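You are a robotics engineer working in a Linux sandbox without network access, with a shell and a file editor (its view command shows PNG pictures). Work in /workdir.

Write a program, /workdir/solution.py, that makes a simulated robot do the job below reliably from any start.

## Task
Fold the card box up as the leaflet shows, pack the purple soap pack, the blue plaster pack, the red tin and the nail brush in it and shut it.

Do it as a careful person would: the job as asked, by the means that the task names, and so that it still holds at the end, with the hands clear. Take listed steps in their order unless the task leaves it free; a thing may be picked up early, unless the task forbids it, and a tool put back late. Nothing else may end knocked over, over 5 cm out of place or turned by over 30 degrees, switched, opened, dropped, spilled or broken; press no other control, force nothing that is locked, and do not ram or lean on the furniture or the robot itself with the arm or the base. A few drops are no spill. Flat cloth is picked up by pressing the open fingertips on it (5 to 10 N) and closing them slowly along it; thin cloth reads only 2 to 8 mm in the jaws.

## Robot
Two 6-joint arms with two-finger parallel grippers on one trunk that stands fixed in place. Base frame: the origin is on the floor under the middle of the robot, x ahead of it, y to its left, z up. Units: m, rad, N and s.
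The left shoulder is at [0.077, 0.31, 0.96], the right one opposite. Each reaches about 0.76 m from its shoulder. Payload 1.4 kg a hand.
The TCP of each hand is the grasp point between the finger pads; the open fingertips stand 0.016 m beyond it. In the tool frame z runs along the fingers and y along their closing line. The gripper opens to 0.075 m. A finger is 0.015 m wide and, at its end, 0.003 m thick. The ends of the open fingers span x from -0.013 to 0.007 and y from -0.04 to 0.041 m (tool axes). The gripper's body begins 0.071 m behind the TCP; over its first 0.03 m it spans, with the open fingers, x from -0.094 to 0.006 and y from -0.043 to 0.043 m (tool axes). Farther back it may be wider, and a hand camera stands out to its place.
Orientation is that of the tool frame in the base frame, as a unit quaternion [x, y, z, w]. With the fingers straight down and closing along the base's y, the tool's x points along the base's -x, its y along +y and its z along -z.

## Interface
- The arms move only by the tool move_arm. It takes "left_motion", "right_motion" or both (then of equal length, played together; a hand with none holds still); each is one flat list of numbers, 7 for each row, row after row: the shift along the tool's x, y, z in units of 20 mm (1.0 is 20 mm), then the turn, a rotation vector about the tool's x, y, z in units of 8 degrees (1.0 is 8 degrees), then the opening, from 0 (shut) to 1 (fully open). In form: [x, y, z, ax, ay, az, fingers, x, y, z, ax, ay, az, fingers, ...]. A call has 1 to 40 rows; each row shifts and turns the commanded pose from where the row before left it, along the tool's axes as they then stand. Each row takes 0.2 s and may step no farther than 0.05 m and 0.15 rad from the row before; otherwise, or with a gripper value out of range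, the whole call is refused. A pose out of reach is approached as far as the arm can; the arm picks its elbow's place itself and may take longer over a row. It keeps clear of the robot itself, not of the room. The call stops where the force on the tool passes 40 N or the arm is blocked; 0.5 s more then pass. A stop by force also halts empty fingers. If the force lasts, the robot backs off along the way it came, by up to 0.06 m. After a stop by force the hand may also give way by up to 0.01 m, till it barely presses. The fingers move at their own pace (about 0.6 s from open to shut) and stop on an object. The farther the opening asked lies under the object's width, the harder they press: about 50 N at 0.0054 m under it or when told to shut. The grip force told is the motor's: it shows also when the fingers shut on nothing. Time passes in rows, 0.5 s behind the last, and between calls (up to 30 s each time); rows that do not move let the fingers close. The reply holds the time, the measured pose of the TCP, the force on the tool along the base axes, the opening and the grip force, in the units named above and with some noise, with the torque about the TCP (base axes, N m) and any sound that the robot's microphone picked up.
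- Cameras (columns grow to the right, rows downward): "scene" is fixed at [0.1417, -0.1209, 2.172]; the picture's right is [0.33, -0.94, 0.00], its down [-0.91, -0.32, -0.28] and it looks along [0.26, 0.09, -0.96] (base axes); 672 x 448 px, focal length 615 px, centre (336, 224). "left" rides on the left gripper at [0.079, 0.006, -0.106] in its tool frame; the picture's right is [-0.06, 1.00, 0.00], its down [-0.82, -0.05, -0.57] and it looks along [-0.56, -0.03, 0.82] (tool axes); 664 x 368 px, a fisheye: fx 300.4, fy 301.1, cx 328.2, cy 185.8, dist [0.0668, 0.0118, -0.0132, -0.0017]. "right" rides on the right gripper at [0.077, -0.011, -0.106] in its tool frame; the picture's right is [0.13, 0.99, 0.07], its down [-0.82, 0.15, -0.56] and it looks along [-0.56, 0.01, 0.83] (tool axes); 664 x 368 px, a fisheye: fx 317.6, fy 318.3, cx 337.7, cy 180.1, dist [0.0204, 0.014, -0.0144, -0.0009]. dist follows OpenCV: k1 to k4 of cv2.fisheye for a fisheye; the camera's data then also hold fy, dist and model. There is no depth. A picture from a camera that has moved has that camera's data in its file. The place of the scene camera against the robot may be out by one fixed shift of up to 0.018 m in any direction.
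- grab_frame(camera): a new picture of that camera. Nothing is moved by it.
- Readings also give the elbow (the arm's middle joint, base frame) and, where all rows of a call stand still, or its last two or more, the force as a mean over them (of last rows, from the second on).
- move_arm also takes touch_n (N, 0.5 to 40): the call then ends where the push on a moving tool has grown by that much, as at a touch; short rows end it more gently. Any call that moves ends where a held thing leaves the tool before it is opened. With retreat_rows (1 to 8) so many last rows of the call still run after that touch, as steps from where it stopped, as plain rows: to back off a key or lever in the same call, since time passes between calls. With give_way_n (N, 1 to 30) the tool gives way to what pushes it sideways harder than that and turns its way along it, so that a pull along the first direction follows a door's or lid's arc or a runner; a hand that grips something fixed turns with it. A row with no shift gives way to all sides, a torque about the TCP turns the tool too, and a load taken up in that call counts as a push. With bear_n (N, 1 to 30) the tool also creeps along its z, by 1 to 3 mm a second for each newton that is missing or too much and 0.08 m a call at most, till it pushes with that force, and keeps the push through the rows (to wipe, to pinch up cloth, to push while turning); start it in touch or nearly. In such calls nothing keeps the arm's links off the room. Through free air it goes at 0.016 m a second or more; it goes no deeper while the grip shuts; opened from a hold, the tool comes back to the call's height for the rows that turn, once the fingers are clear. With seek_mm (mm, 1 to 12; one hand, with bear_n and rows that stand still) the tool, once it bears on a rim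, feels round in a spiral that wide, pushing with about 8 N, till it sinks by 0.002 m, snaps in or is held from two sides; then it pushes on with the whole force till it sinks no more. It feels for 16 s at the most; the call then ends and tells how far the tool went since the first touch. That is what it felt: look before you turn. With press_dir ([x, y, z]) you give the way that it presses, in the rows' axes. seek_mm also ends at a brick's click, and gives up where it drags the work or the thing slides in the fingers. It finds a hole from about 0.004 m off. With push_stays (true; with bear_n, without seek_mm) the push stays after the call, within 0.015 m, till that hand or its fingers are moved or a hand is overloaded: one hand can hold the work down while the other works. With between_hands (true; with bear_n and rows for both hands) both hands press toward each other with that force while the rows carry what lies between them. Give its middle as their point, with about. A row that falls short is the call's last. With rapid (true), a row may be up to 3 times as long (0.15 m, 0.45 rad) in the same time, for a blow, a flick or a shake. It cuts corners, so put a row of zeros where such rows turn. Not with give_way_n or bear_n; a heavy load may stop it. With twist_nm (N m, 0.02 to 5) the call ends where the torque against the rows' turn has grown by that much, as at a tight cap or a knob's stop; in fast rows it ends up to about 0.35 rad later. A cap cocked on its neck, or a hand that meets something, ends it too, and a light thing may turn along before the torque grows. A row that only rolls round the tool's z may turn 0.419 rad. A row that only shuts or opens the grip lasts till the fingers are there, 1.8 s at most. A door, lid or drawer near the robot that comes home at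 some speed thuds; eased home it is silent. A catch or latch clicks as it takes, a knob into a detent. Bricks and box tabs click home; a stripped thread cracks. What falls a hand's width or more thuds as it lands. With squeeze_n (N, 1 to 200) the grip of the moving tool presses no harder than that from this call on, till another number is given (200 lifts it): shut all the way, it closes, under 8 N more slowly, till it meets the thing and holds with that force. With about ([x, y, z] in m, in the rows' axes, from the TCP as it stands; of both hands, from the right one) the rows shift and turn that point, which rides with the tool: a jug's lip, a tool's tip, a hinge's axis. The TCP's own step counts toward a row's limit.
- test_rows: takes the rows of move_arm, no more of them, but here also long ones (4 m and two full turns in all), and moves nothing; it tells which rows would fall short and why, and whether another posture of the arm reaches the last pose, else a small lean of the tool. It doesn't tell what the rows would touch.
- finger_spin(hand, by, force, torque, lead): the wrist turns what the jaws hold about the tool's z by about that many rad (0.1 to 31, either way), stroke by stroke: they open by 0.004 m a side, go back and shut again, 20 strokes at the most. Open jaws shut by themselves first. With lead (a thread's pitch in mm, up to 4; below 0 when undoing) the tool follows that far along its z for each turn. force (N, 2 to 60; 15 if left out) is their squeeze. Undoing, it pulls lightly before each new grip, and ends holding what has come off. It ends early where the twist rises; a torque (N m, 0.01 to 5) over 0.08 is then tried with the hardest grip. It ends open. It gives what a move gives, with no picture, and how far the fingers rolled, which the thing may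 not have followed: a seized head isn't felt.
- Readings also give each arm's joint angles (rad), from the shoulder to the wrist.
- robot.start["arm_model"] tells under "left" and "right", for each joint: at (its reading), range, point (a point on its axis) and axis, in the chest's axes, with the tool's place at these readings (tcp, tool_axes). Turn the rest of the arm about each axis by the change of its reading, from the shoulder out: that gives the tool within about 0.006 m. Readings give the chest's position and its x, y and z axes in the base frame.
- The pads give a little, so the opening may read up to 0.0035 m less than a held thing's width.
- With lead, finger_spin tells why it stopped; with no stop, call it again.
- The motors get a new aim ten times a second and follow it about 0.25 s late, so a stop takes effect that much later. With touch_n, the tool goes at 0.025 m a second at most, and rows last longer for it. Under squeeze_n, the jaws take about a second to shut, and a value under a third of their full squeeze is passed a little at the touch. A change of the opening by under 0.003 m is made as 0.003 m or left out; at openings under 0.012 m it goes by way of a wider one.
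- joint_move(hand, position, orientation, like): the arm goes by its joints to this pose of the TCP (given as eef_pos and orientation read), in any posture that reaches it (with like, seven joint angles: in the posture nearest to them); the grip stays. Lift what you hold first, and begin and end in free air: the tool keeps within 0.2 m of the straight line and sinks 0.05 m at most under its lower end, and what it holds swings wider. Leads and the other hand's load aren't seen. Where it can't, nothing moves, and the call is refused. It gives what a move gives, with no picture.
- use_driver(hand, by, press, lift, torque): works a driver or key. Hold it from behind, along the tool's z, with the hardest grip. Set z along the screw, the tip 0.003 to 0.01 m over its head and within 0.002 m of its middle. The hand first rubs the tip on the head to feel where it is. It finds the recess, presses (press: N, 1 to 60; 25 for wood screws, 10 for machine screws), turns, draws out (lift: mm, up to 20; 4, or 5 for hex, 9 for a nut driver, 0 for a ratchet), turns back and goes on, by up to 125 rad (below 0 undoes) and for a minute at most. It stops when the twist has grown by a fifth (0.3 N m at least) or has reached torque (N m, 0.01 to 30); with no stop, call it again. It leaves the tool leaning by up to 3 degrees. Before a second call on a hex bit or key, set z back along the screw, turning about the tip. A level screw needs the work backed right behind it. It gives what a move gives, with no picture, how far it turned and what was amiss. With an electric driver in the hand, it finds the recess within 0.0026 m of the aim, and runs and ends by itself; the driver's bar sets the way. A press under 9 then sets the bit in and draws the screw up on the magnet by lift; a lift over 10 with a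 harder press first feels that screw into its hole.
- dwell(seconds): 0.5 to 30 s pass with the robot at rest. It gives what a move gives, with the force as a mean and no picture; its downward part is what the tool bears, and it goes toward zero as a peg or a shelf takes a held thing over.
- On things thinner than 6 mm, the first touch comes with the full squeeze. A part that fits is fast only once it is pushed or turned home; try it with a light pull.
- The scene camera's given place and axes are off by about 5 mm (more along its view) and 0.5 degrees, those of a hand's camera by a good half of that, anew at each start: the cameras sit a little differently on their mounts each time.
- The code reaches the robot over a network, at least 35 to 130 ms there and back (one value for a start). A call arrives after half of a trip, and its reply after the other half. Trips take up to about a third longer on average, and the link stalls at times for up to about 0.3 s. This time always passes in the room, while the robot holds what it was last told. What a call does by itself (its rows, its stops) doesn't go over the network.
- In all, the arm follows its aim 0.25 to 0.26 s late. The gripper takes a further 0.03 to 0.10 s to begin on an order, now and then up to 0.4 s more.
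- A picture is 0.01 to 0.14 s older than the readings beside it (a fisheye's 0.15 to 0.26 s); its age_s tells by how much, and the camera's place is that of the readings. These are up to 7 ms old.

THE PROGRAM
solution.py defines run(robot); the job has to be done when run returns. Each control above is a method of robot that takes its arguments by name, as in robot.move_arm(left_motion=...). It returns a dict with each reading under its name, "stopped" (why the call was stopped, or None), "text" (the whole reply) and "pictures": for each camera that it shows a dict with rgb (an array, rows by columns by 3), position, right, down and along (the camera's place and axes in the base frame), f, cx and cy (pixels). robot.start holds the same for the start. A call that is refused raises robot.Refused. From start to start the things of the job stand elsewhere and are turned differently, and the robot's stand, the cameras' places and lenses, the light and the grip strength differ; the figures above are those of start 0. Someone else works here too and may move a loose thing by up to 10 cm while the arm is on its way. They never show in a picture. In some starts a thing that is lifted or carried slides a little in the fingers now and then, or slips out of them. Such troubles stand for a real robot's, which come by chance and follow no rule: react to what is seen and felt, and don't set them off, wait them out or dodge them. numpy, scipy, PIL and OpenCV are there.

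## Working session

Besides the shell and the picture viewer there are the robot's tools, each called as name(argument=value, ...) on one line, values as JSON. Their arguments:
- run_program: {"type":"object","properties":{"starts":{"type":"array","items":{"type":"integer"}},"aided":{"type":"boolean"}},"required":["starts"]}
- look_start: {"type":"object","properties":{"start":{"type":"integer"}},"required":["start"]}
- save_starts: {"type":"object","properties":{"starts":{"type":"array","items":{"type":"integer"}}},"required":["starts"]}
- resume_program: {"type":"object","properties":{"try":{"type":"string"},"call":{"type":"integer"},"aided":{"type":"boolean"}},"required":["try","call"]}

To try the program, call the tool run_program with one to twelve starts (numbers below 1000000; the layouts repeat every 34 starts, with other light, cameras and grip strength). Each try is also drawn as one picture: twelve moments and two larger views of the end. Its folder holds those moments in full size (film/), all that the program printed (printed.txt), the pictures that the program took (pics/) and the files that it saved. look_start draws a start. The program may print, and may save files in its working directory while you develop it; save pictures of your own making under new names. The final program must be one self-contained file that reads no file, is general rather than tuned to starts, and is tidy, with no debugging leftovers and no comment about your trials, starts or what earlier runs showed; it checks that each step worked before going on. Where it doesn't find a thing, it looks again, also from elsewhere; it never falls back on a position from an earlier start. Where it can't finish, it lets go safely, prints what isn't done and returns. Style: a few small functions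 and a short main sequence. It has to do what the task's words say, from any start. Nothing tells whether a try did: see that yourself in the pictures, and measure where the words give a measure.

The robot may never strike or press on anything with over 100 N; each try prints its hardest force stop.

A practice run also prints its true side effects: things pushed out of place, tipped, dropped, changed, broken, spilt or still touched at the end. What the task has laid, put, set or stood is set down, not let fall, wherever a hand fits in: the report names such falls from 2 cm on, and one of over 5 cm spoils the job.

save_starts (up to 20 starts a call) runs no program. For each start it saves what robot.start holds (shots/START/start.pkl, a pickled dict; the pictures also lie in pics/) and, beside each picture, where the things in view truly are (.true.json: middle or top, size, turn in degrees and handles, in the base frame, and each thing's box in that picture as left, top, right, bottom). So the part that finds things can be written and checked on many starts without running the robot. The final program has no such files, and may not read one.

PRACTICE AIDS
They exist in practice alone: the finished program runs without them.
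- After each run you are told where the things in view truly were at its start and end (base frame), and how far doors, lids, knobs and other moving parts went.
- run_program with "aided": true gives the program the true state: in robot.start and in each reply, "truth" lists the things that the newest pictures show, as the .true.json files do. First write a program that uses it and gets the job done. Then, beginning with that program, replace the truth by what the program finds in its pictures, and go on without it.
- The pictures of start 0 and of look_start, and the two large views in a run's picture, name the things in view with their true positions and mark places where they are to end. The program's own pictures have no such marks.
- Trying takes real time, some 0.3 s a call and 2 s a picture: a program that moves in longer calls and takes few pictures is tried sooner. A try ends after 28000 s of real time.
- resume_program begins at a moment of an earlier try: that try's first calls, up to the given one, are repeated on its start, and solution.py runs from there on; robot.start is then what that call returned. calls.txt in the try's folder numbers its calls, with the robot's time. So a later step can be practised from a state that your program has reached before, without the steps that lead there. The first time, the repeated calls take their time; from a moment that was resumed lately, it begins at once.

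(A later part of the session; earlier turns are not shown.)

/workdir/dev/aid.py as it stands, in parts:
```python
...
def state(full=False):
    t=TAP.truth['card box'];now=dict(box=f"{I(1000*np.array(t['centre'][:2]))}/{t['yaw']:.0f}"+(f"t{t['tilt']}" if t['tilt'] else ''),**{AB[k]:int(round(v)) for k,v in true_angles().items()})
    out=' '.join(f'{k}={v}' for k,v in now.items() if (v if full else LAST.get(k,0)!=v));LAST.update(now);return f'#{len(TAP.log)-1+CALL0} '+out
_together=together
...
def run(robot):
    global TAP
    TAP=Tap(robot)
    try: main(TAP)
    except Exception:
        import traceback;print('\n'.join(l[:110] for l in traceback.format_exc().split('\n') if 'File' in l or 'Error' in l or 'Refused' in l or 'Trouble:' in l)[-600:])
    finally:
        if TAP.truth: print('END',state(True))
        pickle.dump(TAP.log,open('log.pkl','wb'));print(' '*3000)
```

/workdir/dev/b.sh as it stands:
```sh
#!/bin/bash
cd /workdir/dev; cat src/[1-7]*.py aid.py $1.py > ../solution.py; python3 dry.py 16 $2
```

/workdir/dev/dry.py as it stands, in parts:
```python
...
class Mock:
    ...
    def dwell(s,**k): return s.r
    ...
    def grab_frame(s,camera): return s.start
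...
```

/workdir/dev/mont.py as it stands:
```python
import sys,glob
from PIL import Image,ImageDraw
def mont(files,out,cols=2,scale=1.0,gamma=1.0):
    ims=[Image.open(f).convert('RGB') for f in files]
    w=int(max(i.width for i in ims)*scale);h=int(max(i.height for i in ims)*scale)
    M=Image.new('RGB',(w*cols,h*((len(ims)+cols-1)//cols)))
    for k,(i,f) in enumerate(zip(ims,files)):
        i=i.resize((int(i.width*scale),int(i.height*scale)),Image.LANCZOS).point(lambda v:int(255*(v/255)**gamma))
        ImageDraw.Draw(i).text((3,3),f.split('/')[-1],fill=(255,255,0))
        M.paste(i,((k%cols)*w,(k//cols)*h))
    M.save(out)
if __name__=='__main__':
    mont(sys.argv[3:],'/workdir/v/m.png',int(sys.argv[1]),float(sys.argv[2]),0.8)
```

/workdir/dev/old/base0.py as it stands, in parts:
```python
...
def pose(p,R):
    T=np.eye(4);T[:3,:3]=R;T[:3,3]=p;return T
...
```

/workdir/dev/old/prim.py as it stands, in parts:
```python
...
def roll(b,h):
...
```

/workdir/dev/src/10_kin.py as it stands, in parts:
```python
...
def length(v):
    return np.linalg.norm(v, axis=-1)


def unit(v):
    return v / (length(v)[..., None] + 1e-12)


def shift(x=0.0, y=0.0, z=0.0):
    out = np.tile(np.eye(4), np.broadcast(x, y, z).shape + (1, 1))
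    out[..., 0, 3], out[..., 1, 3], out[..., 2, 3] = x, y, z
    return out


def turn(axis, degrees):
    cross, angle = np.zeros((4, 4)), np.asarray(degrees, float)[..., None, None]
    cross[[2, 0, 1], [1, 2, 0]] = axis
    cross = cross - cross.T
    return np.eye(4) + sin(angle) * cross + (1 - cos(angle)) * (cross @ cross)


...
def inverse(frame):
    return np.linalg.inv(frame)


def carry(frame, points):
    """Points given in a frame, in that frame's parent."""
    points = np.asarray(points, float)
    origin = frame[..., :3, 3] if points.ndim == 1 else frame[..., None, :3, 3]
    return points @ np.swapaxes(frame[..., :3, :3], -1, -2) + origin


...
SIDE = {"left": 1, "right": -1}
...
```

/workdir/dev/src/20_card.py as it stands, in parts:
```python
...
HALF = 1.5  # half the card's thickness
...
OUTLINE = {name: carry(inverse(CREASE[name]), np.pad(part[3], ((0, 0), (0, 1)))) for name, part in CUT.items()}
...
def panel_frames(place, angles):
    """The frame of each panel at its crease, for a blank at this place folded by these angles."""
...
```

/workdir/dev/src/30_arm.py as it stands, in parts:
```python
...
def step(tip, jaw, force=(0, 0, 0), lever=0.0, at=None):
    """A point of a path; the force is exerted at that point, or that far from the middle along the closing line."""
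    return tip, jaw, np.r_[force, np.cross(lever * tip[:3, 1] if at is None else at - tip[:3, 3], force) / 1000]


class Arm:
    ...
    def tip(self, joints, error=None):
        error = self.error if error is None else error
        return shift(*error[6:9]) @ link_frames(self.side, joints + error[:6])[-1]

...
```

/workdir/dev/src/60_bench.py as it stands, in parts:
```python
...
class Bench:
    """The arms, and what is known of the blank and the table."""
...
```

View /workdir/v/m.png

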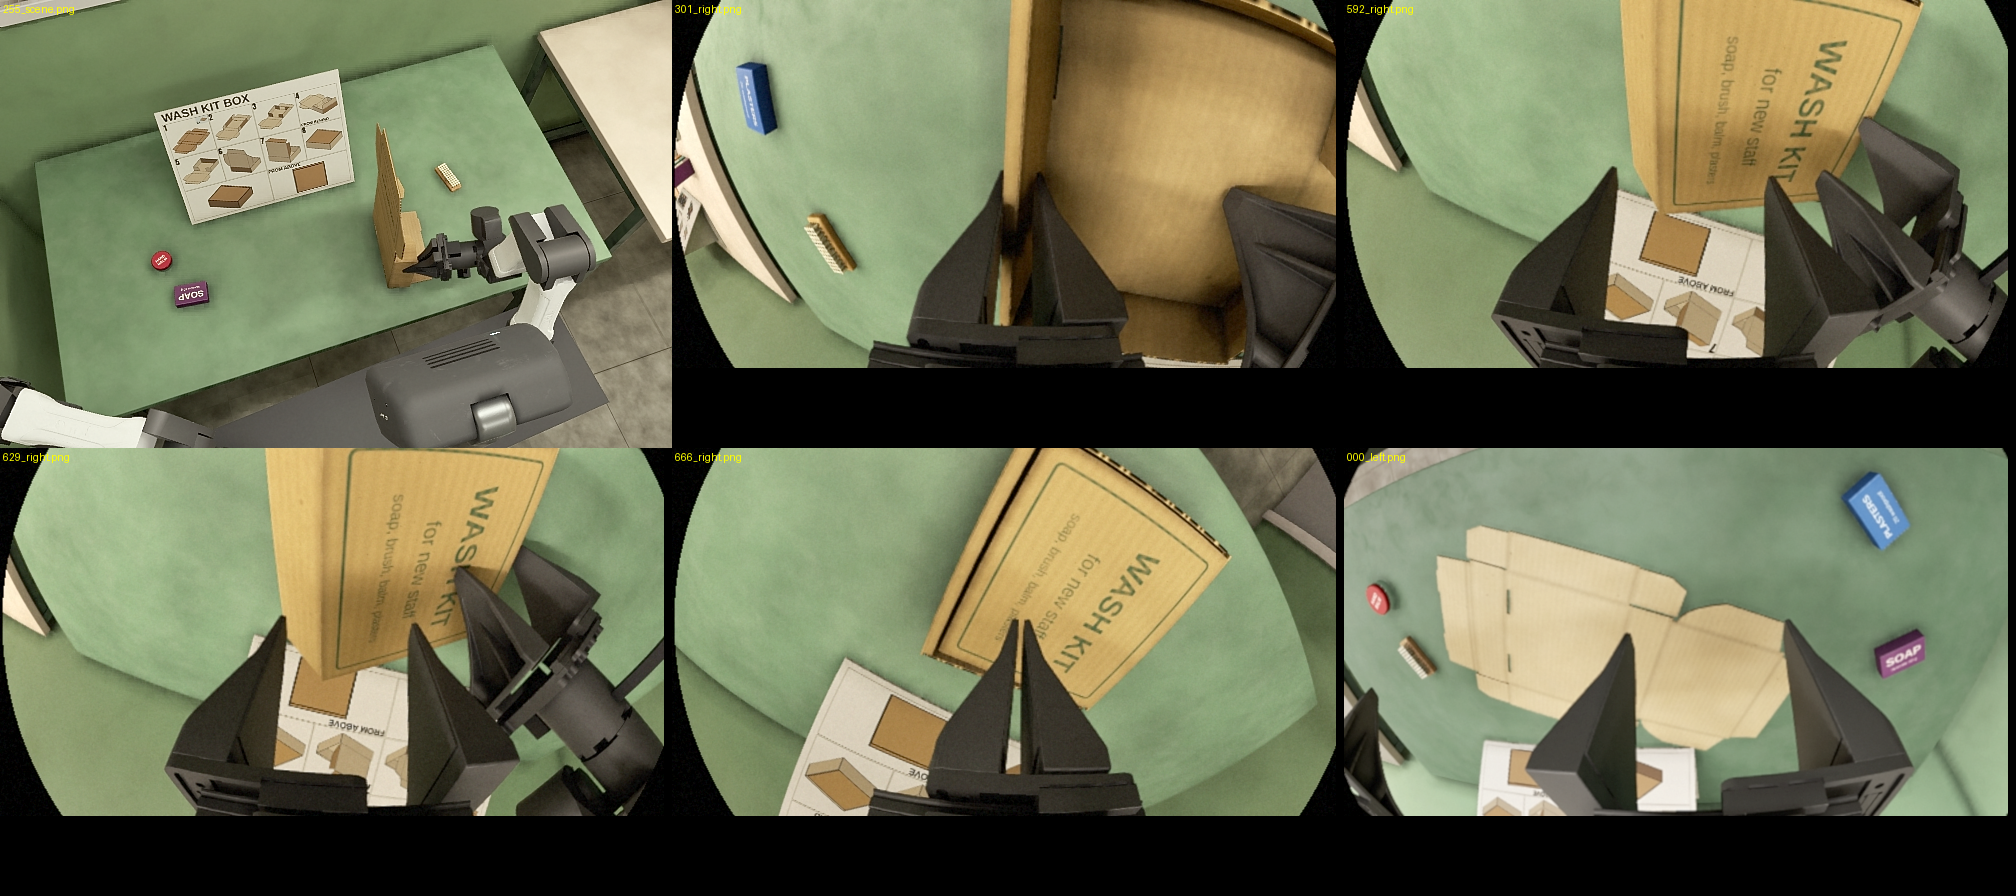

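```bash
cd /workdir/dev; cat > src/40_sight.py <<'E'


# ---------------------------------------------------------------- pictures

GREEN, WARM, BRIGHT, RED = range(4)  # the layers of a view


def edge_marks(gap=8):
    """Points along all panels' outlines, with the panel's number and the direction that leads off it."""
    marks = []
    for number, outline in enumerate(OUTLINE.values()):
        for a, b in zip(outline, np.roll(outline, 1, axis=0)):
            out, count = unit(np.cross(b - a, Z)), int(length(b - a) / gap)
            out *= np.sign(out @ (a - outline.mean(0)))
            marks += [(number, a + (b - a) * (k + 0.5) / count, out) for k in range(count)]
    return map(np.array, zip(*marks))


MARK_PANEL, MARK_POINT, MARK_OUT = edge_marks()
SLABS = np.array([(outline.min(0) - HALF * Z, outline.max(0) + HALF * Z) for outline in OUTLINE.values()])


def each(frames, points, weight=1):
    """Every point (weight 1) or direction (weight 0) carried by its own frame."""
    return np.einsum("nij,nj->ni", frames[:, :3, :3], points) + weight * frames[:, :3, 3]


def first_hit(eye, points, frames):
    """How far the rays from the eye through these points go till they meet each panel."""
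    back = inverse(frames)
    start, rays = carry(back, eye)[:, None], unit(points - eye) @ np.swapaxes(back[:, :3, :3], 1, 2) + 1e-9
    low, high = (SLABS[:, :1] - start) / rays, (SLABS[:, 1:] - start) / rays
    enter, leave = np.minimum(low, high).max(-1), np.maximum(low, high).min(-1)
    return np.where((enter < leave) & (enter > 0), enter, np.inf)


class View:
    """A picture, as colour ratios that don't depend on the light, and the pose of its camera."""

    def __init__(self, picture):
        self.lens, self.pose = picture, np.eye(4)
        self.pose[:3] = np.c_[picture["right"], picture["down"], picture["along"], 1000 * np.array(picture["position"])]
        rgb = cv2.GaussianBlur(picture["rgb"].astype(np.float32), (0, 0), 0.7)
        r, g, b = np.moveaxis(np.log(rgb + 8), -1, 0)
        self.layers = np.dstack([2 * g - r - b, r - b, g, rgb[..., 0] - rgb[..., 1]])

    def pixels(self, points, pose=None):
        x, y, z = np.moveaxis(carry(inverse(self.pose if pose is None else pose), points), -1, 0)
        lens, scale = self.lens, 1 / np.maximum(z, 1)
        if "dist" in lens:
            off = np.hypot(x, y) + 1e-9
            angle = np.minimum(np.arctan2(off, z), 1.4)
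            scale = angle * np.polyval([*lens["dist"][::-1], 1], angle**2) / off
        return np.stack([lens["cx"] + lens["f"] * scale * x, lens["cy"] + lens.get("fy", lens["f"]) * scale * y], axis=-1) - 0.5

    def at(self, pixels):
        """The layers at these pixels (a table of them); not a number outside the picture."""
        return cv2.remap(self.layers, pixels.astype(np.float32), None, cv2.INTER_LINEAR, borderValue=(np.nan,) * 4)

    def edges(self, pose, frames):
        """The card's edges in sight: panel, point on it, point in the room, the way off the edge, and whether card lies behind."""
        frame, eye = frames[MARK_PANEL], pose[:3, 3]
        out, ray = each(frame, MARK_OUT, 0), each(frame, MARK_POINT) - eye
        across = unit(np.cross(np.cross(out, frame[:, :3, 2]), ray))
        across *= np.sign((across * out).sum(-1))[:, None]
        local = MARK_POINT + HALF * np.sign((across * frame[:, :3, 2]).sum(-1))[:, None] * Z
        points = each(frame, local)
        hits = first_hit(eye, points + across * (1 + 2 * length(ray) / self.lens["f"])[:, None], frames)
        hits[MARK_PANEL, np.arange(len(points))] = np.inf
        seen = hits.min(0) > length(ray) + 12
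        return MARK_PANEL[seen], local[seen], points[seen], across[seen], np.isfinite(hits.min(0))[seen]

    def match(self, pose, frames, reach):
        """Seek each edge within reach (mm). Gives how well they agree, and a function that tells the misses (pixels) of another state."""
        panel, local, points, across, inner = self.edges(pose, frames)
        middle = self.pixels(points, pose)
        normal = self.pixels(points + across, pose) - middle
        pitch, normal = np.maximum(length(normal) * reach / 10, 0.8), unit(normal)
        line = self.at(middle[:, None] + (pitch[:, None] * np.arange(-13, 14))[..., None] * normal[:, None])
        change = np.nan_to_num(line[:, 6:] - line[:, :-6])
        to_table = np.minimum(change[..., GREEN] / 0.15, -change[..., WARM] / 0.25)
        on_card = (np.minimum(line[:, 6:], line[:, :-6])[..., RED] > 6) & (abs(change[..., WARM]) < 0.3)
        strength = np.where(inner[:, None], abs(change[..., BRIGHT]) / 0.2 * on_card, to_table)
        slope = np.nan_to_num(np.where(inner[:, None], np.diff(line[..., BRIGHT]), np.minimum(np.diff(line[..., RED]), 0))) ** 2
        spot = np.argmax(np.minimum(strength, 2) * (1 - np.linspace(-0.7, 0.7, 21) ** 2), axis=1)[:, None]
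        near = spot + np.arange(6)
        weights = np.take_along_axis(slope, near, 1) + 1e-9
        offset = pitch * (np.average(near, 1, weights) - 12.5)
        trust = np.clip(2 * np.take_along_axis(strength, spot, 1)[:, 0] - 0.8, 0, 1)
        agreement = trust * np.exp(-(offset / (2.5 * pitch)) ** 2)
        use, weight = trust > 0, trust * np.where(inner, 0.4, 1)

        def misses(pose, frames):
            moved = self.pixels(each(frames[panel[use]], local[use]), pose) - middle[use]
            miss = (moved * normal[use]).sum(-1) - offset[use]
            return weight[use] * miss / np.hypot(1.5 * pitch[use], miss)

        misses.dev = dict(panel=panel, local=local, middle=middle, normal=normal, offset=offset, trust=trust, inner=inner, points=points)
        return agreement, misses


def stacked(place, angles):
    return np.array(list(panel_frames(place, angles).values()))


def adjust(views, model, spread, reaches):
    """The values (expected within spread) for which model(values), camera poses and panel frames, best fits the views."""
    values = np.zeros(len(spread))
    for reach in reaches:
        poses, frames = model(values * spread)
        matches = [view.match(pose, frames, reach)[1] for view, pose in zip(views, poses)]

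        def misses(values):
            poses, frames = model(values * spread)
            return np.concatenate([match(pose, frames) for match, pose in zip(matches, poses)] + [values / 2])

        values = least_squares(misses, values, max_nfev=5).x
    return values * spread


def search(views, place, spans, steps, inside, outside, contrast):
    """The place, within spans of x, y and turn from this one, where pairs of points show the most contrast."""

    def score(places):
        pairs = [[view.at(view.pixels(carry(places, points))) for points in (inside, outside)] for view in views]
        return sum(np.clip(np.nan_to_num(contrast(a - b)), -0.3, 1).mean(-1) for a, b in pairs)

    spans, steps = np.array(spans, float), np.array(steps, float)
    for _ in range(3):
        dx, dy, yaw = np.array(list(product(*(np.arange(-span, span + 1e-3, gap) for span, gap in zip(spans, steps))))).T
        places = shift(dx, dy) @ place @ turn(Z, yaw)
        scores = np.concatenate([score(part) for part in np.array_split(places, len(places) // 1000 + 1)])
        place, spans, steps = places[np.argmax(scores)], np.minimum(spans, 1.5 * steps), steps / 2
    return place, scores.max()
E
python3 - <<'E'
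import json
for n in (0,16):
    d=json.load(open(f'/workdir/shots/{n}/pics/000_scene.true.json'))
    for t in d['things']: print(str(t)[:330])
    print([k for k in d])
E
```

```text
{'name': 'card box', 'centre': [0.513, -0.048, 0.739], 'size': [0.193, 0.163, 0.003], 'yaw': 149.0, 'tilt': 0, 'foot_top_z': [0.737, 0.74], 'box': [304, 193, 410, 294]}
{'name': 'purple soap pack', 'centre': [0.472, 0.4, 0.749], 'size': [0.071, 0.045, 0.023], 'yaw': -174.0, 'tilt': 0, 'foot_top_z': [0.737, 0.76], 'box': [162, 180, 191, 214]}
{'name': 'card box inside', 'top': [0.512, -0.05, 0.74], 'size': [0.166, 0.126], 'yaw': 149.0}
{'name': 'blue plaster pack', 'centre': [0.566, -0.459, 0.747], 'size': [0.077, 0.048, 0.019], 'yaw': 21.0, 'tilt': 0, 'foot_top_z': [0.737, 0.756], 'box': [518, 260, 544, 294]}
{'name': 'red tin', 'centre': [0.585, -0.35, 0.748], 'size': [0.052, 0.052, 0.021], 'yaw': 84.0, 'tilt': 0, 'foot_top_z': [0.737, 0.758], 'box': [477, 242, 500, 266]}
{'name': 'nail brush', 'centre': [0.613, 0.372, 0.749], 'size': [0.076, 0.03, 0.024], 'yaw': 67.0, 'tilt': 0, 'foot_top_z': [0.737, 0.761], 'box': [196, 137, 225, 164]}
{'name': 'card box lid flap', 'centre': [0.356, -0.311, 0.739], 'handles': [[0.349, -0.323, 0.739]], 'moves': 'turns', 'axis': [-0.86, 0.51, 0.0], 'pivot': [0.366, -0.293, 0.739], 'now': 0.0, 'shut_open': [90.0, 0.0], 'box': [410, 311, 475, 371]}
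{'name': 'card box lid', 'centre': [0.406, -0.228, 0.739], 'moves': 'turns', 'axis': [-0.86, 0.51, 0.0], 'pivot': [0.445, -0.162, 0.739], 'now': -0.0, 'shut_open': [90.0, 0.0], 'box': [364, 260, 468, 362]}
{'name': 'card box right lid wing', 'centre': [0.308, -0.173, 0.739], 'handles': [[0.289, -0.176, 0.739]], 'moves': 'turns', 'axis': [0.51, 0.86, 0.0], 'pivot': [0.327, -0.181, 0.739], 'now': 0.0, 'shut_open': [90.0, 0.0], 'box': [362, 312, 406, 366]}
{'name': 'card box left lid wing', 'centre': [0.5, -0.288, 0.739], 'handles': [[0.507, -0.306, 0.739]], 'moves': 'turns', 'axis': [-0.51, -0.86, 0.0], 'pivot': [0.485, -0.275, 0.739], 'now': 0.0, 'shut_open': [90.0, 0.0], 'box': [425, 259, 474, 306]}
['time_s', 'things']
{'name': 'card box', 'centre': [0.412, -0.129, 0.742], 'size': [0.193, 0.163, 0.003], 'yaw': 1.0, 'tilt': 0, 'foot_top_z': [0.741, 0.744], 'box': [323, 218, 418, 312]}
{'name': 'purple soap pack', 'centre': [0.484, 0.269, 0.752], 'size': [0.075, 0.048, 0.023], 'yaw': 66.0, 'tilt': 0, 'foot_top_z': [0.741, 0.764], 'box': [181, 282, 217, 305]}
{'name': 'card box inside', 'top': [0.412, -0.127, 0.744], 'size': [0.166, 0.126], 'yaw': 1.0}
{'name': 'blue plaster pack', 'centre': [0.373, -0.433, 0.75], 'size': [0.069, 0.043, 0.019], 'yaw': -16.0, 'tilt': 0, 'foot_top_z': [0.741, 0.76], 'box': [478, 219, 502, 248]}
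{'name': 'red tin', 'centre': [0.596, 0.329, 0.75], 'size': [0.048, 0.048, 0.019], 'yaw': -70.0, 'tilt': 0, 'foot_top_z': [0.741, 0.76], 'box': [151, 251, 173, 272]}
{'name': 'nail brush', 'centre': [0.553, -0.408, 0.752], 'size': [0.078, 0.031, 0.021], 'yaw': 9.0, 'tilt': 0, 'foot_top_z': [0.741, 0.762], 'box': [435, 163, 461, 192]}
{'name': 'card box lid flap', 'centre': [0.408, 0.178, 0.742], 'handles': [[0.408, 0.191, 0.742]], 'moves': 'turns', 'axis': [1.0, 0.01, 0.0], 'pivot': [0.408, 0.156, 0.742], 'now': 0.0, 'shut_open': [90.0, 0.0], 'box': [229, 275, 269, 344]}
{'name': 'card box inner wall', 'centre': [0.414, -0.294, 0.742], 'handles': [[0.414, -0.311, 0.742]], 'moves': 'turns', 'axis': [-1.0, -0.01, 0.0], 'pivot': [0.414, -0.269, 0.742], 'now': -0.0, 'shut_open': [90.0, 0.0], 'box': [405, 206, 456, 276]}
{'name': 'card box left front ear', 'centre': [0.291, -0.238, 0.742], 'handles': [[0.302, -0.261, 0.742]], 'moves': 'turns', 'axis': [-1.0, -0.01, 0.0], 'pivot': [0.29, -0.209, 0.742], 'now': -0.0, 'shut_open': [90.0, 0.0], 'box': [417, 279, 446, 305]}
{'name': 'card box wall top', 'centre': [0.414, -0.265, 0.742], 'moves': 'turns', 'axis': [-1.0, -0.01, 0.0], 'pivot': [0.414, -0.262, 0.742], 'now': -0.0, 'shut_open': [90.0, 0.0], 'box': [403, 211, 439, 277]}
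{'name': 'card box left lid wing', 'centre': [0.297, 0.082, 0.742], 'handles': [[0.282, 0.093, 0.742]], 'moves': 'turns', 'axis': [-0.01, 1.0, 0.0], 'pivot': [0.317, 0.079, 0.742], 'now': 0.0, 'shut_open': [90.0, 0.0], 'box': [273, 319, 331, 357]}
{'name': 'card box front wall', 'centre': [0.413, -0.236, 0.742], 'moves': 'turns', 'axis': [-1.0, -0.01, 0.0], 'pivot': [0.413, -0.211, 0.742], 'now': -0.0, 'shut_open': [90.0, 0.0], 'box': [384, 211, 437, 286]}
{'name': 'card box lid', 'centre': [0.409, 0.08, 0.742], 'moves': 'turns', 'axis': [1.0, 0.01, 0.0], 'pivot': [0.41, 0.003, 0.742], 'now': 0.0, 'shut_open': [90.0, 0.0], 'box': [243, 250, 332, 344]}
['time_s', 'things']
```

```bash
cd /workdir/dev; cat > e3.py <<'E'
def main(robot):
    global BENCH
    BENCH=b=Bench(robot)
    def go(js):
        _together({a:[step(p,75) for p in a.tip(np.linspace(a.goal,j,22)[1:])] for a,j in js.items()},pace=45)
    W={a:np.array([55*SIDE[a.side],0,5,-12,0,-112*SIDE[a.side]]) for a in b.arms}
    go(W);robot.dwell(seconds=.5)
    for c in('scene','left','right'): robot.grab_frame(camera=c)
    go({a:np.array([0,-10,15,-8,0,0]) for a in b.arms});robot.dwell(seconds=.5)
    for c in('left','right'): robot.grab_frame(camera=c)
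E
sed -i "s/print(' '\*3000)/print(' '*PAD)/; s/^CALL0=0/CALL0=0;PAD=3000/" aid.py; echo "PAD=0" >> e3.py; ./b.sh e3
```

```text
dry ok 0
```

run_program(starts=[34,38,43,56], aided=true)

```text
start 34: the program ran to its end; ended at 13 s after 9 calls; force stops 0; side effects: none; picture: runs/069_start34/film.png
truly, at the start (base frame, m): card box middle [0.513, -0.048, 0.739], turned 149.0 degrees; purple soap pack middle [0.472, 0.4, 0.749], turned -174.0 degrees; card box inside top [0.512, -0.05, 0.74], turned 149.0 degrees; blue plaster pack middle [0.566, -0.459, 0.747], turned 21.0 degrees; red tin middle [0.585, -0.35, 0.748], turned 84.0 degrees; nail brush middle [0.613, 0.372, 0.749], turned 67.0 degrees; card box right lid wing middle [0.308, -0.173, 0.739], turned to 0.0 degrees (shut 90.0, open 0.0); card box lid middle [0.406, -0.228, 0.739], turned to -0.0 degrees (shut 90.0, open 0.0); card box right back ear middle [0.354, -0.077, 0.739], turned to 0.0 degrees (shut 90.0, open 0.0); card box back wall middle [0.458, -0.14, 0.739], turned to -0.0 degrees (shut 90.0, open 0.0); card box lid flap middle [0.356, -0.311, 0.739], turned to 0.0 degrees (shut 90.0, open 0.0); card box right front ear middle [0.463, 0.107, 0.739], turned to -0.0 degrees (shut 90.0, open 0.0); card box right side middle [0.408, 0.015, 0.739], turned to 0.0 degrees (shut 90.0, open 0.0); card box left lid wing middle [0.5, -0.288, 0.739], turned to 0.0 degrees (shut 90.0, open 0.0); card box left back ear middle [0.563, -0.202, 0.739], turned to 0.0 degrees (shut 90.0, open 0.0); card box left side middle [0.618, -0.111, 0.739], turned to 0.0 degrees (shut 90.0, open 0.0)
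truly, at the end (base frame, m): card box middle [0.513, -0.048, 0.739], turned 149.0 degrees; purple soap pack middle [0.472, 0.4, 0.749], turned -174.0 degrees; card box inside top [0.512, -0.05, 0.74], turned 149.0 degrees; blue plaster pack middle [0.566, -0.459, 0.747], turned 21.0 degrees; red tin middle [0.585, -0.35, 0.748], turned 84.0 degrees; nail brush middle [0.613, 0.372, 0.749], turned 67.0 degrees; card box lid flap middle [0.356, -0.311, 0.739], turned to 0.0 degrees (shut 90.0, open 0.0); card box right lid wing middle [0.308, -0.173, 0.739], turned to 0.0 degrees (shut 90.0, open 0.0); card box lid middle [0.406, -0.228, 0.739], turned to -0.0 degrees (shut 90.0, open 0.0); card box right back ear middle [0.354, -0.077, 0.739], turned to 0.0 degrees (shut 90.0, open 0.0); card box left lid wing middle [0.5, -0.288, 0.739], turned to 0.0 degrees (shut 90.0, open 0.0); card box back wall middle [0.458, -0.14, 0.739], turned to -0.0 degrees (shut 90.0, open 0.0); card box right front ear middle [0.463, 0.107, 0.739], turned to -0.0 degrees (shut 90.0, open 0.0); card box right side middle [0.408, 0.015, 0.739], turned to 0.0 degrees (shut 90.0, open 0.0); card box left back ear middle [0.563, -0.202, 0.739], turned to 0.0 degrees (shut 90.0, open 0.0)
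truly, parts that move: card box right lid wing turns from 90 (shut) to 0 (open) degrees: 0 at the start, 0 to 0 on the way, 0 at the end; card box lid turns from 90 (shut) to 0 (open) degrees: -0 at the start, -0 to -0 on the way, -0 at the end; card box right back ear turns from 90 (shut) to 0 (open) degrees: 0 at the start, 0 to 0 on the way, 0 at the end; card box back wall turns from 90 (shut) to 0 (open) degrees: -0 at the start, -0 to -0 on the way, -0 at the end; card box lid flap turns from 90 (shut) to 0 (open) degrees: 0 at the start, 0 to 0 on the way, 0 at the end; card box right front ear turns from 90 (shut) to 0 (open) degrees: -0 at the start, -0 to -0 on the way, -0 at the end; card box right side turns from 90 (shut) to 0 (open) degrees: 0 at the start, 0 to 0 on the way, 0 at the end; card box left lid wing turns from 90 (shut) to 0 (open) degrees: 0 at the start, 0 to 0 on the way, 0 at the end
END #9 box=513,-48/149

start 38: the program ran to its end; ended at 12 s after 9 calls; force stops 0; side effects: none; picture: runs/069_start38/film.png
truly, at the start (base frame, m): card box middle [0.398, -0.034, 0.735], turned 19.0 degrees; purple soap pack middle [0.394, 0.331, 0.743], turned 96.0 degrees; card box inside top [0.398, -0.032, 0.736], turned 19.0 degrees; blue plaster pack middle [0.492, -0.51, 0.743], turned 177.0 degrees; red tin middle [0.263, -0.288, 0.743], turned -118.0 degrees; nail brush middle [0.545, 0.278, 0.745], turned 91.0 degrees; card box left front ear middle [0.318, -0.175, 0.735], turned to -0.0 degrees (shut 90.0, open 0.0); card box left side middle [0.283, -0.073, 0.735], turned to 0.0 degrees (shut 90.0, open 0.0); card box left lid wing middle [0.223, 0.131, 0.735], turned to 0.0 degrees (shut 90.0, open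 0.0); card box front wall middle [0.433, -0.135, 0.735], turned to -0.0 degrees (shut 90.0, open 0.0); card box left back ear middle [0.248, 0.028, 0.735], turned to 0.0 degrees (shut 90.0, open 0.0); card box wall top middle [0.443, -0.162, 0.735], turned to -0.0 degrees (shut 90.0, open 0.0); card box lid middle [0.33, 0.164, 0.735], turned to 0.0 degrees (shut 90.0, open 0.0); card box inner wall middle [0.452, -0.189, 0.735], turned to -0.0 degrees (shut 90.0, open 0.0); card box back wall middle [0.363, 0.068, 0.735], turned to -0.0 degrees (shut 90.0, open 0.0); card box lid flap middle [0.298, 0.256, 0.735], turned to 0.0 degrees (shut 90.0, open 0.0)
truly, at the end (base frame, m): card box middle [0.398, -0.034, 0.735], turned 19.0 degrees; purple soap pack middle [0.394, 0.331, 0.743], turned 96.0 degrees; card box inside top [0.398, -0.032, 0.736], turned 19.0 degrees; blue plaster pack middle [0.492, -0.51, 0.743], turned 177.0 degrees; red tin middle [0.263, -0.288, 0.743], turned -118.0 degrees; nail brush middle [0.545, 0.278, 0.745], turned 91.0 degrees; card box lid flap middle [0.298, 0.256, 0.735], turned to 0.0 degrees (shut 90.0, open 0.0); card box left front ear middle [0.318, -0.175, 0.735], turned to -0.0 degrees (shut 90.0, open 0.0); card box lid middle [0.33, 0.164, 0.735], turned to 0.0 degrees (shut 90.0, open 0.0); card box left lid wing middle [0.223, 0.131, 0.735], turned to 0.0 degrees (shut 90.0, open 0.0); card box right lid wing middle [0.434, 0.204, 0.735], turned to 0.0 degrees (shut 90.0, open 0.0); card box inner wall middle [0.452, -0.189, 0.735], turned to -0.0 degrees (shut 90.0, open 0.0); card box left side middle [0.283, -0.073, 0.735], turned to 0.0 degrees (shut 90.0, open 0.0); card box wall top middle [0.443, -0.162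, 0.735], turned to -0.0 degrees (shut 90.0, open 0.0); card box front wall middle [0.433, -0.135, 0.735], turned to -0.0 degrees (shut 90.0, open 0.0); card box back wall middle [0.363, 0.068, 0.735], turned to -0.0 degrees (shut 90.0, open 0.0)
truly, parts that move: card box left front ear turns from 90 (shut) to 0 (open) degrees: -0 at the start, -0 to -0 on the way, -0 at the end; card box left side turns from 90 (shut) to 0 (open) degrees: 0 at the start, 0 to 0 on the way, 0 at the end; card box left lid wing turns from 90 (shut) to 0 (open) degrees: 0 at the start, 0 to 0 on the way, 0 at the end; card box front wall turns from 90 (shut) to 0 (open) degrees: -0 at the start, -0 to -0 on the way, -0 at the end; card box left back ear turns from 90 (shut) to 0 (open) degrees: 0 at the start, 0 to 0 on the way, 0 at the end; card box wall top turns from 90 (shut) to 0 (open) degrees: -0 at the start, -0 to -0 on the way, -0 at the end; card box lid turns from 90 (shut) to 0 (open) degrees: 0 at the start, 0 to 0 on the way, 0 at the end; card box inner wall turns from 90 (shut) to 0 (open) degrees: -0 at the start, -0 to -0 on the way, -0 at the end
END #9 box=398,-34/19

start 43: the program ran to its end; ended at 13 s after 9 calls; force stops 0; side effects: none; picture: runs/069_start43/film.png
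truly, at the start (base frame, m): card box middle [0.498, -0.147, 0.737], turned -24.0 degrees; purple soap pack middle [0.451, 0.245, 0.747], turned -142.0 degrees; card box inside top [0.499, -0.146, 0.738], turned -24.0 degrees; blue plaster pack middle [0.421, -0.562, 0.745], turned -130.0 degrees; red tin middle [0.514, -0.422, 0.745], turned -118.0 degrees; nail brush middle [0.385, 0.098, 0.747], turned 122.0 degrees; card box left front ear middle [0.343, -0.197, 0.737], turned to -0.0 degrees (shut 90.0, open 0.0); card box inner wall middle [0.432, -0.298, 0.737], turned to -0.0 degrees (shut 90.0, open 0.0); card box wall top middle [0.444, -0.272, 0.737], turned to -0.0 degrees (shut 90.0, open 0.0); card box front wall middle [0.455, -0.246, 0.737], turned to -0.0 degrees (shut 90.0, open 0.0); card box left side middle [0.386, -0.099, 0.737], turned to 0.0 degrees (shut 90.0, open 0.0); card box right front ear middle [0.567, -0.295, 0.737], turned to -0.0 degrees (shut 90.0, open 0.0); card box left back ear middle [0.429, -0.001, 0.737], turned to 0.0 degrees (shut 90.0, open 0.0); card box right side middle [0.61, -0.196, 0.737], turned to 0.0 degrees (shut 90.0, open 0.0); card box back wall middle [0.541, -0.049, 0.737], turned to -0.0 degrees (shut 90.0, open 0.0); card box left lid wing middle [0.48, 0.092, 0.737], turned to 0.0 degrees (shut 90.0, open 0.0)
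truly, at the end (base frame, m): card box middle [0.498, -0.147, 0.737], turned -24.0 degrees; purple soap pack middle [0.451, 0.245, 0.747], turned -142.0 degrees; card box inside top [0.499, -0.146, 0.738], turned -24.0 degrees; blue plaster pack middle [0.421, -0.562, 0.745], turned -130.0 degrees; red tin middle [0.514, -0.422, 0.745], turned -118.0 degrees; nail brush middle [0.385, 0.098, 0.747], turned 122.0 degrees; card box left front ear middle [0.343, -0.197, 0.737], turned to -0.0 degrees (shut 90.0, open 0.0); card box inner wall middle [0.432, -0.298, 0.737], turned to -0.0 degrees (shut 90.0, open 0.0); card box wall top middle [0.444, -0.272, 0.737], turned to -0.0 degrees (shut 90.0, open 0.0); card box front wall middle [0.455, -0.246, 0.737], turned to -0.0 degrees (shut 90.0, open 0.0); card box left side middle [0.386, -0.099, 0.737], turned to 0.0 degrees (shut 90.0, open 0.0); card box left lid wing middle [0.48, 0.092, 0.737], turned to 0.0 degrees (shut 90.0, open 0.0); card box right front ear middle [0.567, -0.295, 0.737], turned to -0.0 degrees (shut 90.0, open 0.0); card box left back ear middle [0.429, -0.001, 0.737], turned to 0.0 degrees (shut 90.0, open 0.0)
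truly, parts that move: card box left front ear turns from 90 (shut) to 0 (open) degrees: -0 at the start, -0 to -0 on the way, -0 at the end; card box inner wall turns from 90 (shut) to 0 (open) degrees: -0 at the start, -0 to -0 on the way, -0 at the end; card box wall top turns from 90 (shut) to 0 (open) degrees: -0 at the start, -0 to -0 on the way, -0 at the end; card box front wall turns from 90 (shut) to 0 (open) degrees: -0 at the start, -0 to -0 on the way, -0 at the end; card box left side turns from 90 (shut) to 0 (open) degrees: 0 at the start, 0 to 0 on the way, 0 at the end; card box right front ear turns from 90 (shut) to 0 (open) degrees: -0 at the start, -0 to -0 on the way, -0 at the end; card box left back ear turns from 90 (shut) to 0 (open) degrees: 0 at the start, 0 to 0 on the way, 0 at the end; card box right side turns from 90 (shut) to 0 (open) degrees: 0 at the start, 0 to 0 on the way, 0 at the end
END #9 box=498,-147/-24

start 56: the program ran to its end; ended at 13 s after 9 calls; force stops 0; side effects: none; picture: runs/069_start56/film.png
truly, at the start (base frame, m): card box middle [0.462, -0.11, 0.74], turned -22.0 degrees; purple soap pack middle [0.492, 0.368, 0.749], turned 115.0 degrees; card box inside top [0.462, -0.108, 0.741], turned -22.0 degrees; blue plaster pack middle [0.296, 0.278, 0.749], turned -137.0 degrees; red tin middle [0.344, -0.404, 0.749], turned 123.0 degrees; nail brush middle [0.462, -0.39, 0.75], turned -161.0 degrees; card box left back ear middle [0.39, 0.035, 0.74], turned to 0.0 degrees (shut 90.0, open 0.0); card box left lid wing middle [0.44, 0.129, 0.74], turned to 0.0 degrees (shut 90.0, open 0.0); card box left side middle [0.349, -0.063, 0.74], turned to 0.0 degrees (shut 90.0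, open 0.0); card box left front ear middle [0.308, -0.163, 0.74], turned to -0.0 degrees (shut 90.0, open 0.0); card box inner wall middle [0.399, -0.262, 0.74], turned to -0.0 degrees (shut 90.0, open 0.0); card box wall top middle [0.41, -0.236, 0.74], turned to -0.0 degrees (shut 90.0, open 0.0); card box front wall middle [0.421, -0.209, 0.74], turned to -0.0 degrees (shut 90.0, open 0.0); card box back wall middle [0.503, -0.011, 0.74], turned to -0.0 degrees (shut 90.0, open 0.0); card box lid middle [0.541, 0.084, 0.74], turned to 0.0 degrees (shut 90.0, open 0.0); card box lid flap middle [0.579, 0.174, 0.74], turned to 0.0 degrees (shut 90.0, open 0.0)
truly, at the end (base frame, m): card box middle [0.462, -0.11, 0.74], turned -22.0 degrees; purple soap pack middle [0.492, 0.368, 0.749], turned 115.0 degrees; card box inside top [0.462, -0.108, 0.741], turned -22.0 degrees; blue plaster pack middle [0.296, 0.278, 0.749], turned -137.0 degrees; red tin middle [0.344, -0.404, 0.749], turned 123.0 degrees; nail brush middle [0.462, -0.39, 0.75], turned -161.0 degrees; card box left front ear middle [0.308, -0.163, 0.74], turned to -0.0 degrees (shut 90.0, open 0.0); card box inner wall middle [0.399, -0.262, 0.74], turned to -0.0 degrees (shut 90.0, open 0.0); card box wall top middle [0.41, -0.236, 0.74], turned to -0.0 degrees (shut 90.0, open 0.0); card box front wall middle [0.421, -0.209, 0.74], turned to -0.0 degrees (shut 90.0, open 0.0); card box left lid wing middle [0.44, 0.129, 0.74], turned to 0.0 degrees (shut 90.0, open 0.0); card box left side middle [0.349, -0.063, 0.74], turned to 0.0 degrees (shut 90.0, open 0.0); card box right front ear middle [0.533, -0.256, 0.74], turned to -0.0 degrees (shut 90.0, open 0.0); card box left back ear middle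 [0.39, 0.035, 0.74], turned to 0.0 degrees (shut 90.0, open 0.0); card box lid flap middle [0.579, 0.174, 0.74], turned to 0.0 degrees (shut 90.0, open 0.0); card box right side middle [0.575, -0.156, 0.74], turned to 0.0 degrees (shut 90.0, open 0.0)
truly, parts that move: card box left back ear turns from 90 (shut) to 0 (open) degrees: 0 at the start, 0 to 0 on the way, 0 at the end; card box left lid wing turns from 90 (shut) to 0 (open) degrees: 0 at the start, 0 to 0 on the way, 0 at the end; card box left side turns from 90 (shut) to 0 (open) degrees: 0 at the start, 0 to 0 on the way, 0 at the end; card box left front ear turns from 90 (shut) to 0 (open) degrees: -0 at the start, -0 to -0 on the way, -0 at the end; card box inner wall turns from 90 (shut) to 0 (open) degrees: -0 at the start, -0 to -0 on the way, -0 at the end; card box wall top turns from 90 (shut) to 0 (open) degrees: -0 at the start, -0 to -0 on the way, -0 at the end; card box front wall turns from 90 (shut) to 0 (open) degrees: -0 at the start, -0 to -0 on the way, -0 at the end; card box back wall turns from 90 (shut) to 0 (open) degrees: -0 at the start, -0 to -0 on the way, -0 at the end
END #9 box=462,-110/-22
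```

```bash
cd /workdir; ls runs/069_start38/pics; python3 dev/mont.py 5 0.6 runs/069_start{38,43,56}/pics/*.png
```

```text
000_left.json
000_left.png
000_right.json
000_right.png
000_scene.json
000_scene.png
004_scene.json
004_scene.png
005_left.json
005_left.png
006_right.json
006_right.png
010_left.json
010_left.png
011_right.json
011_right.png
```

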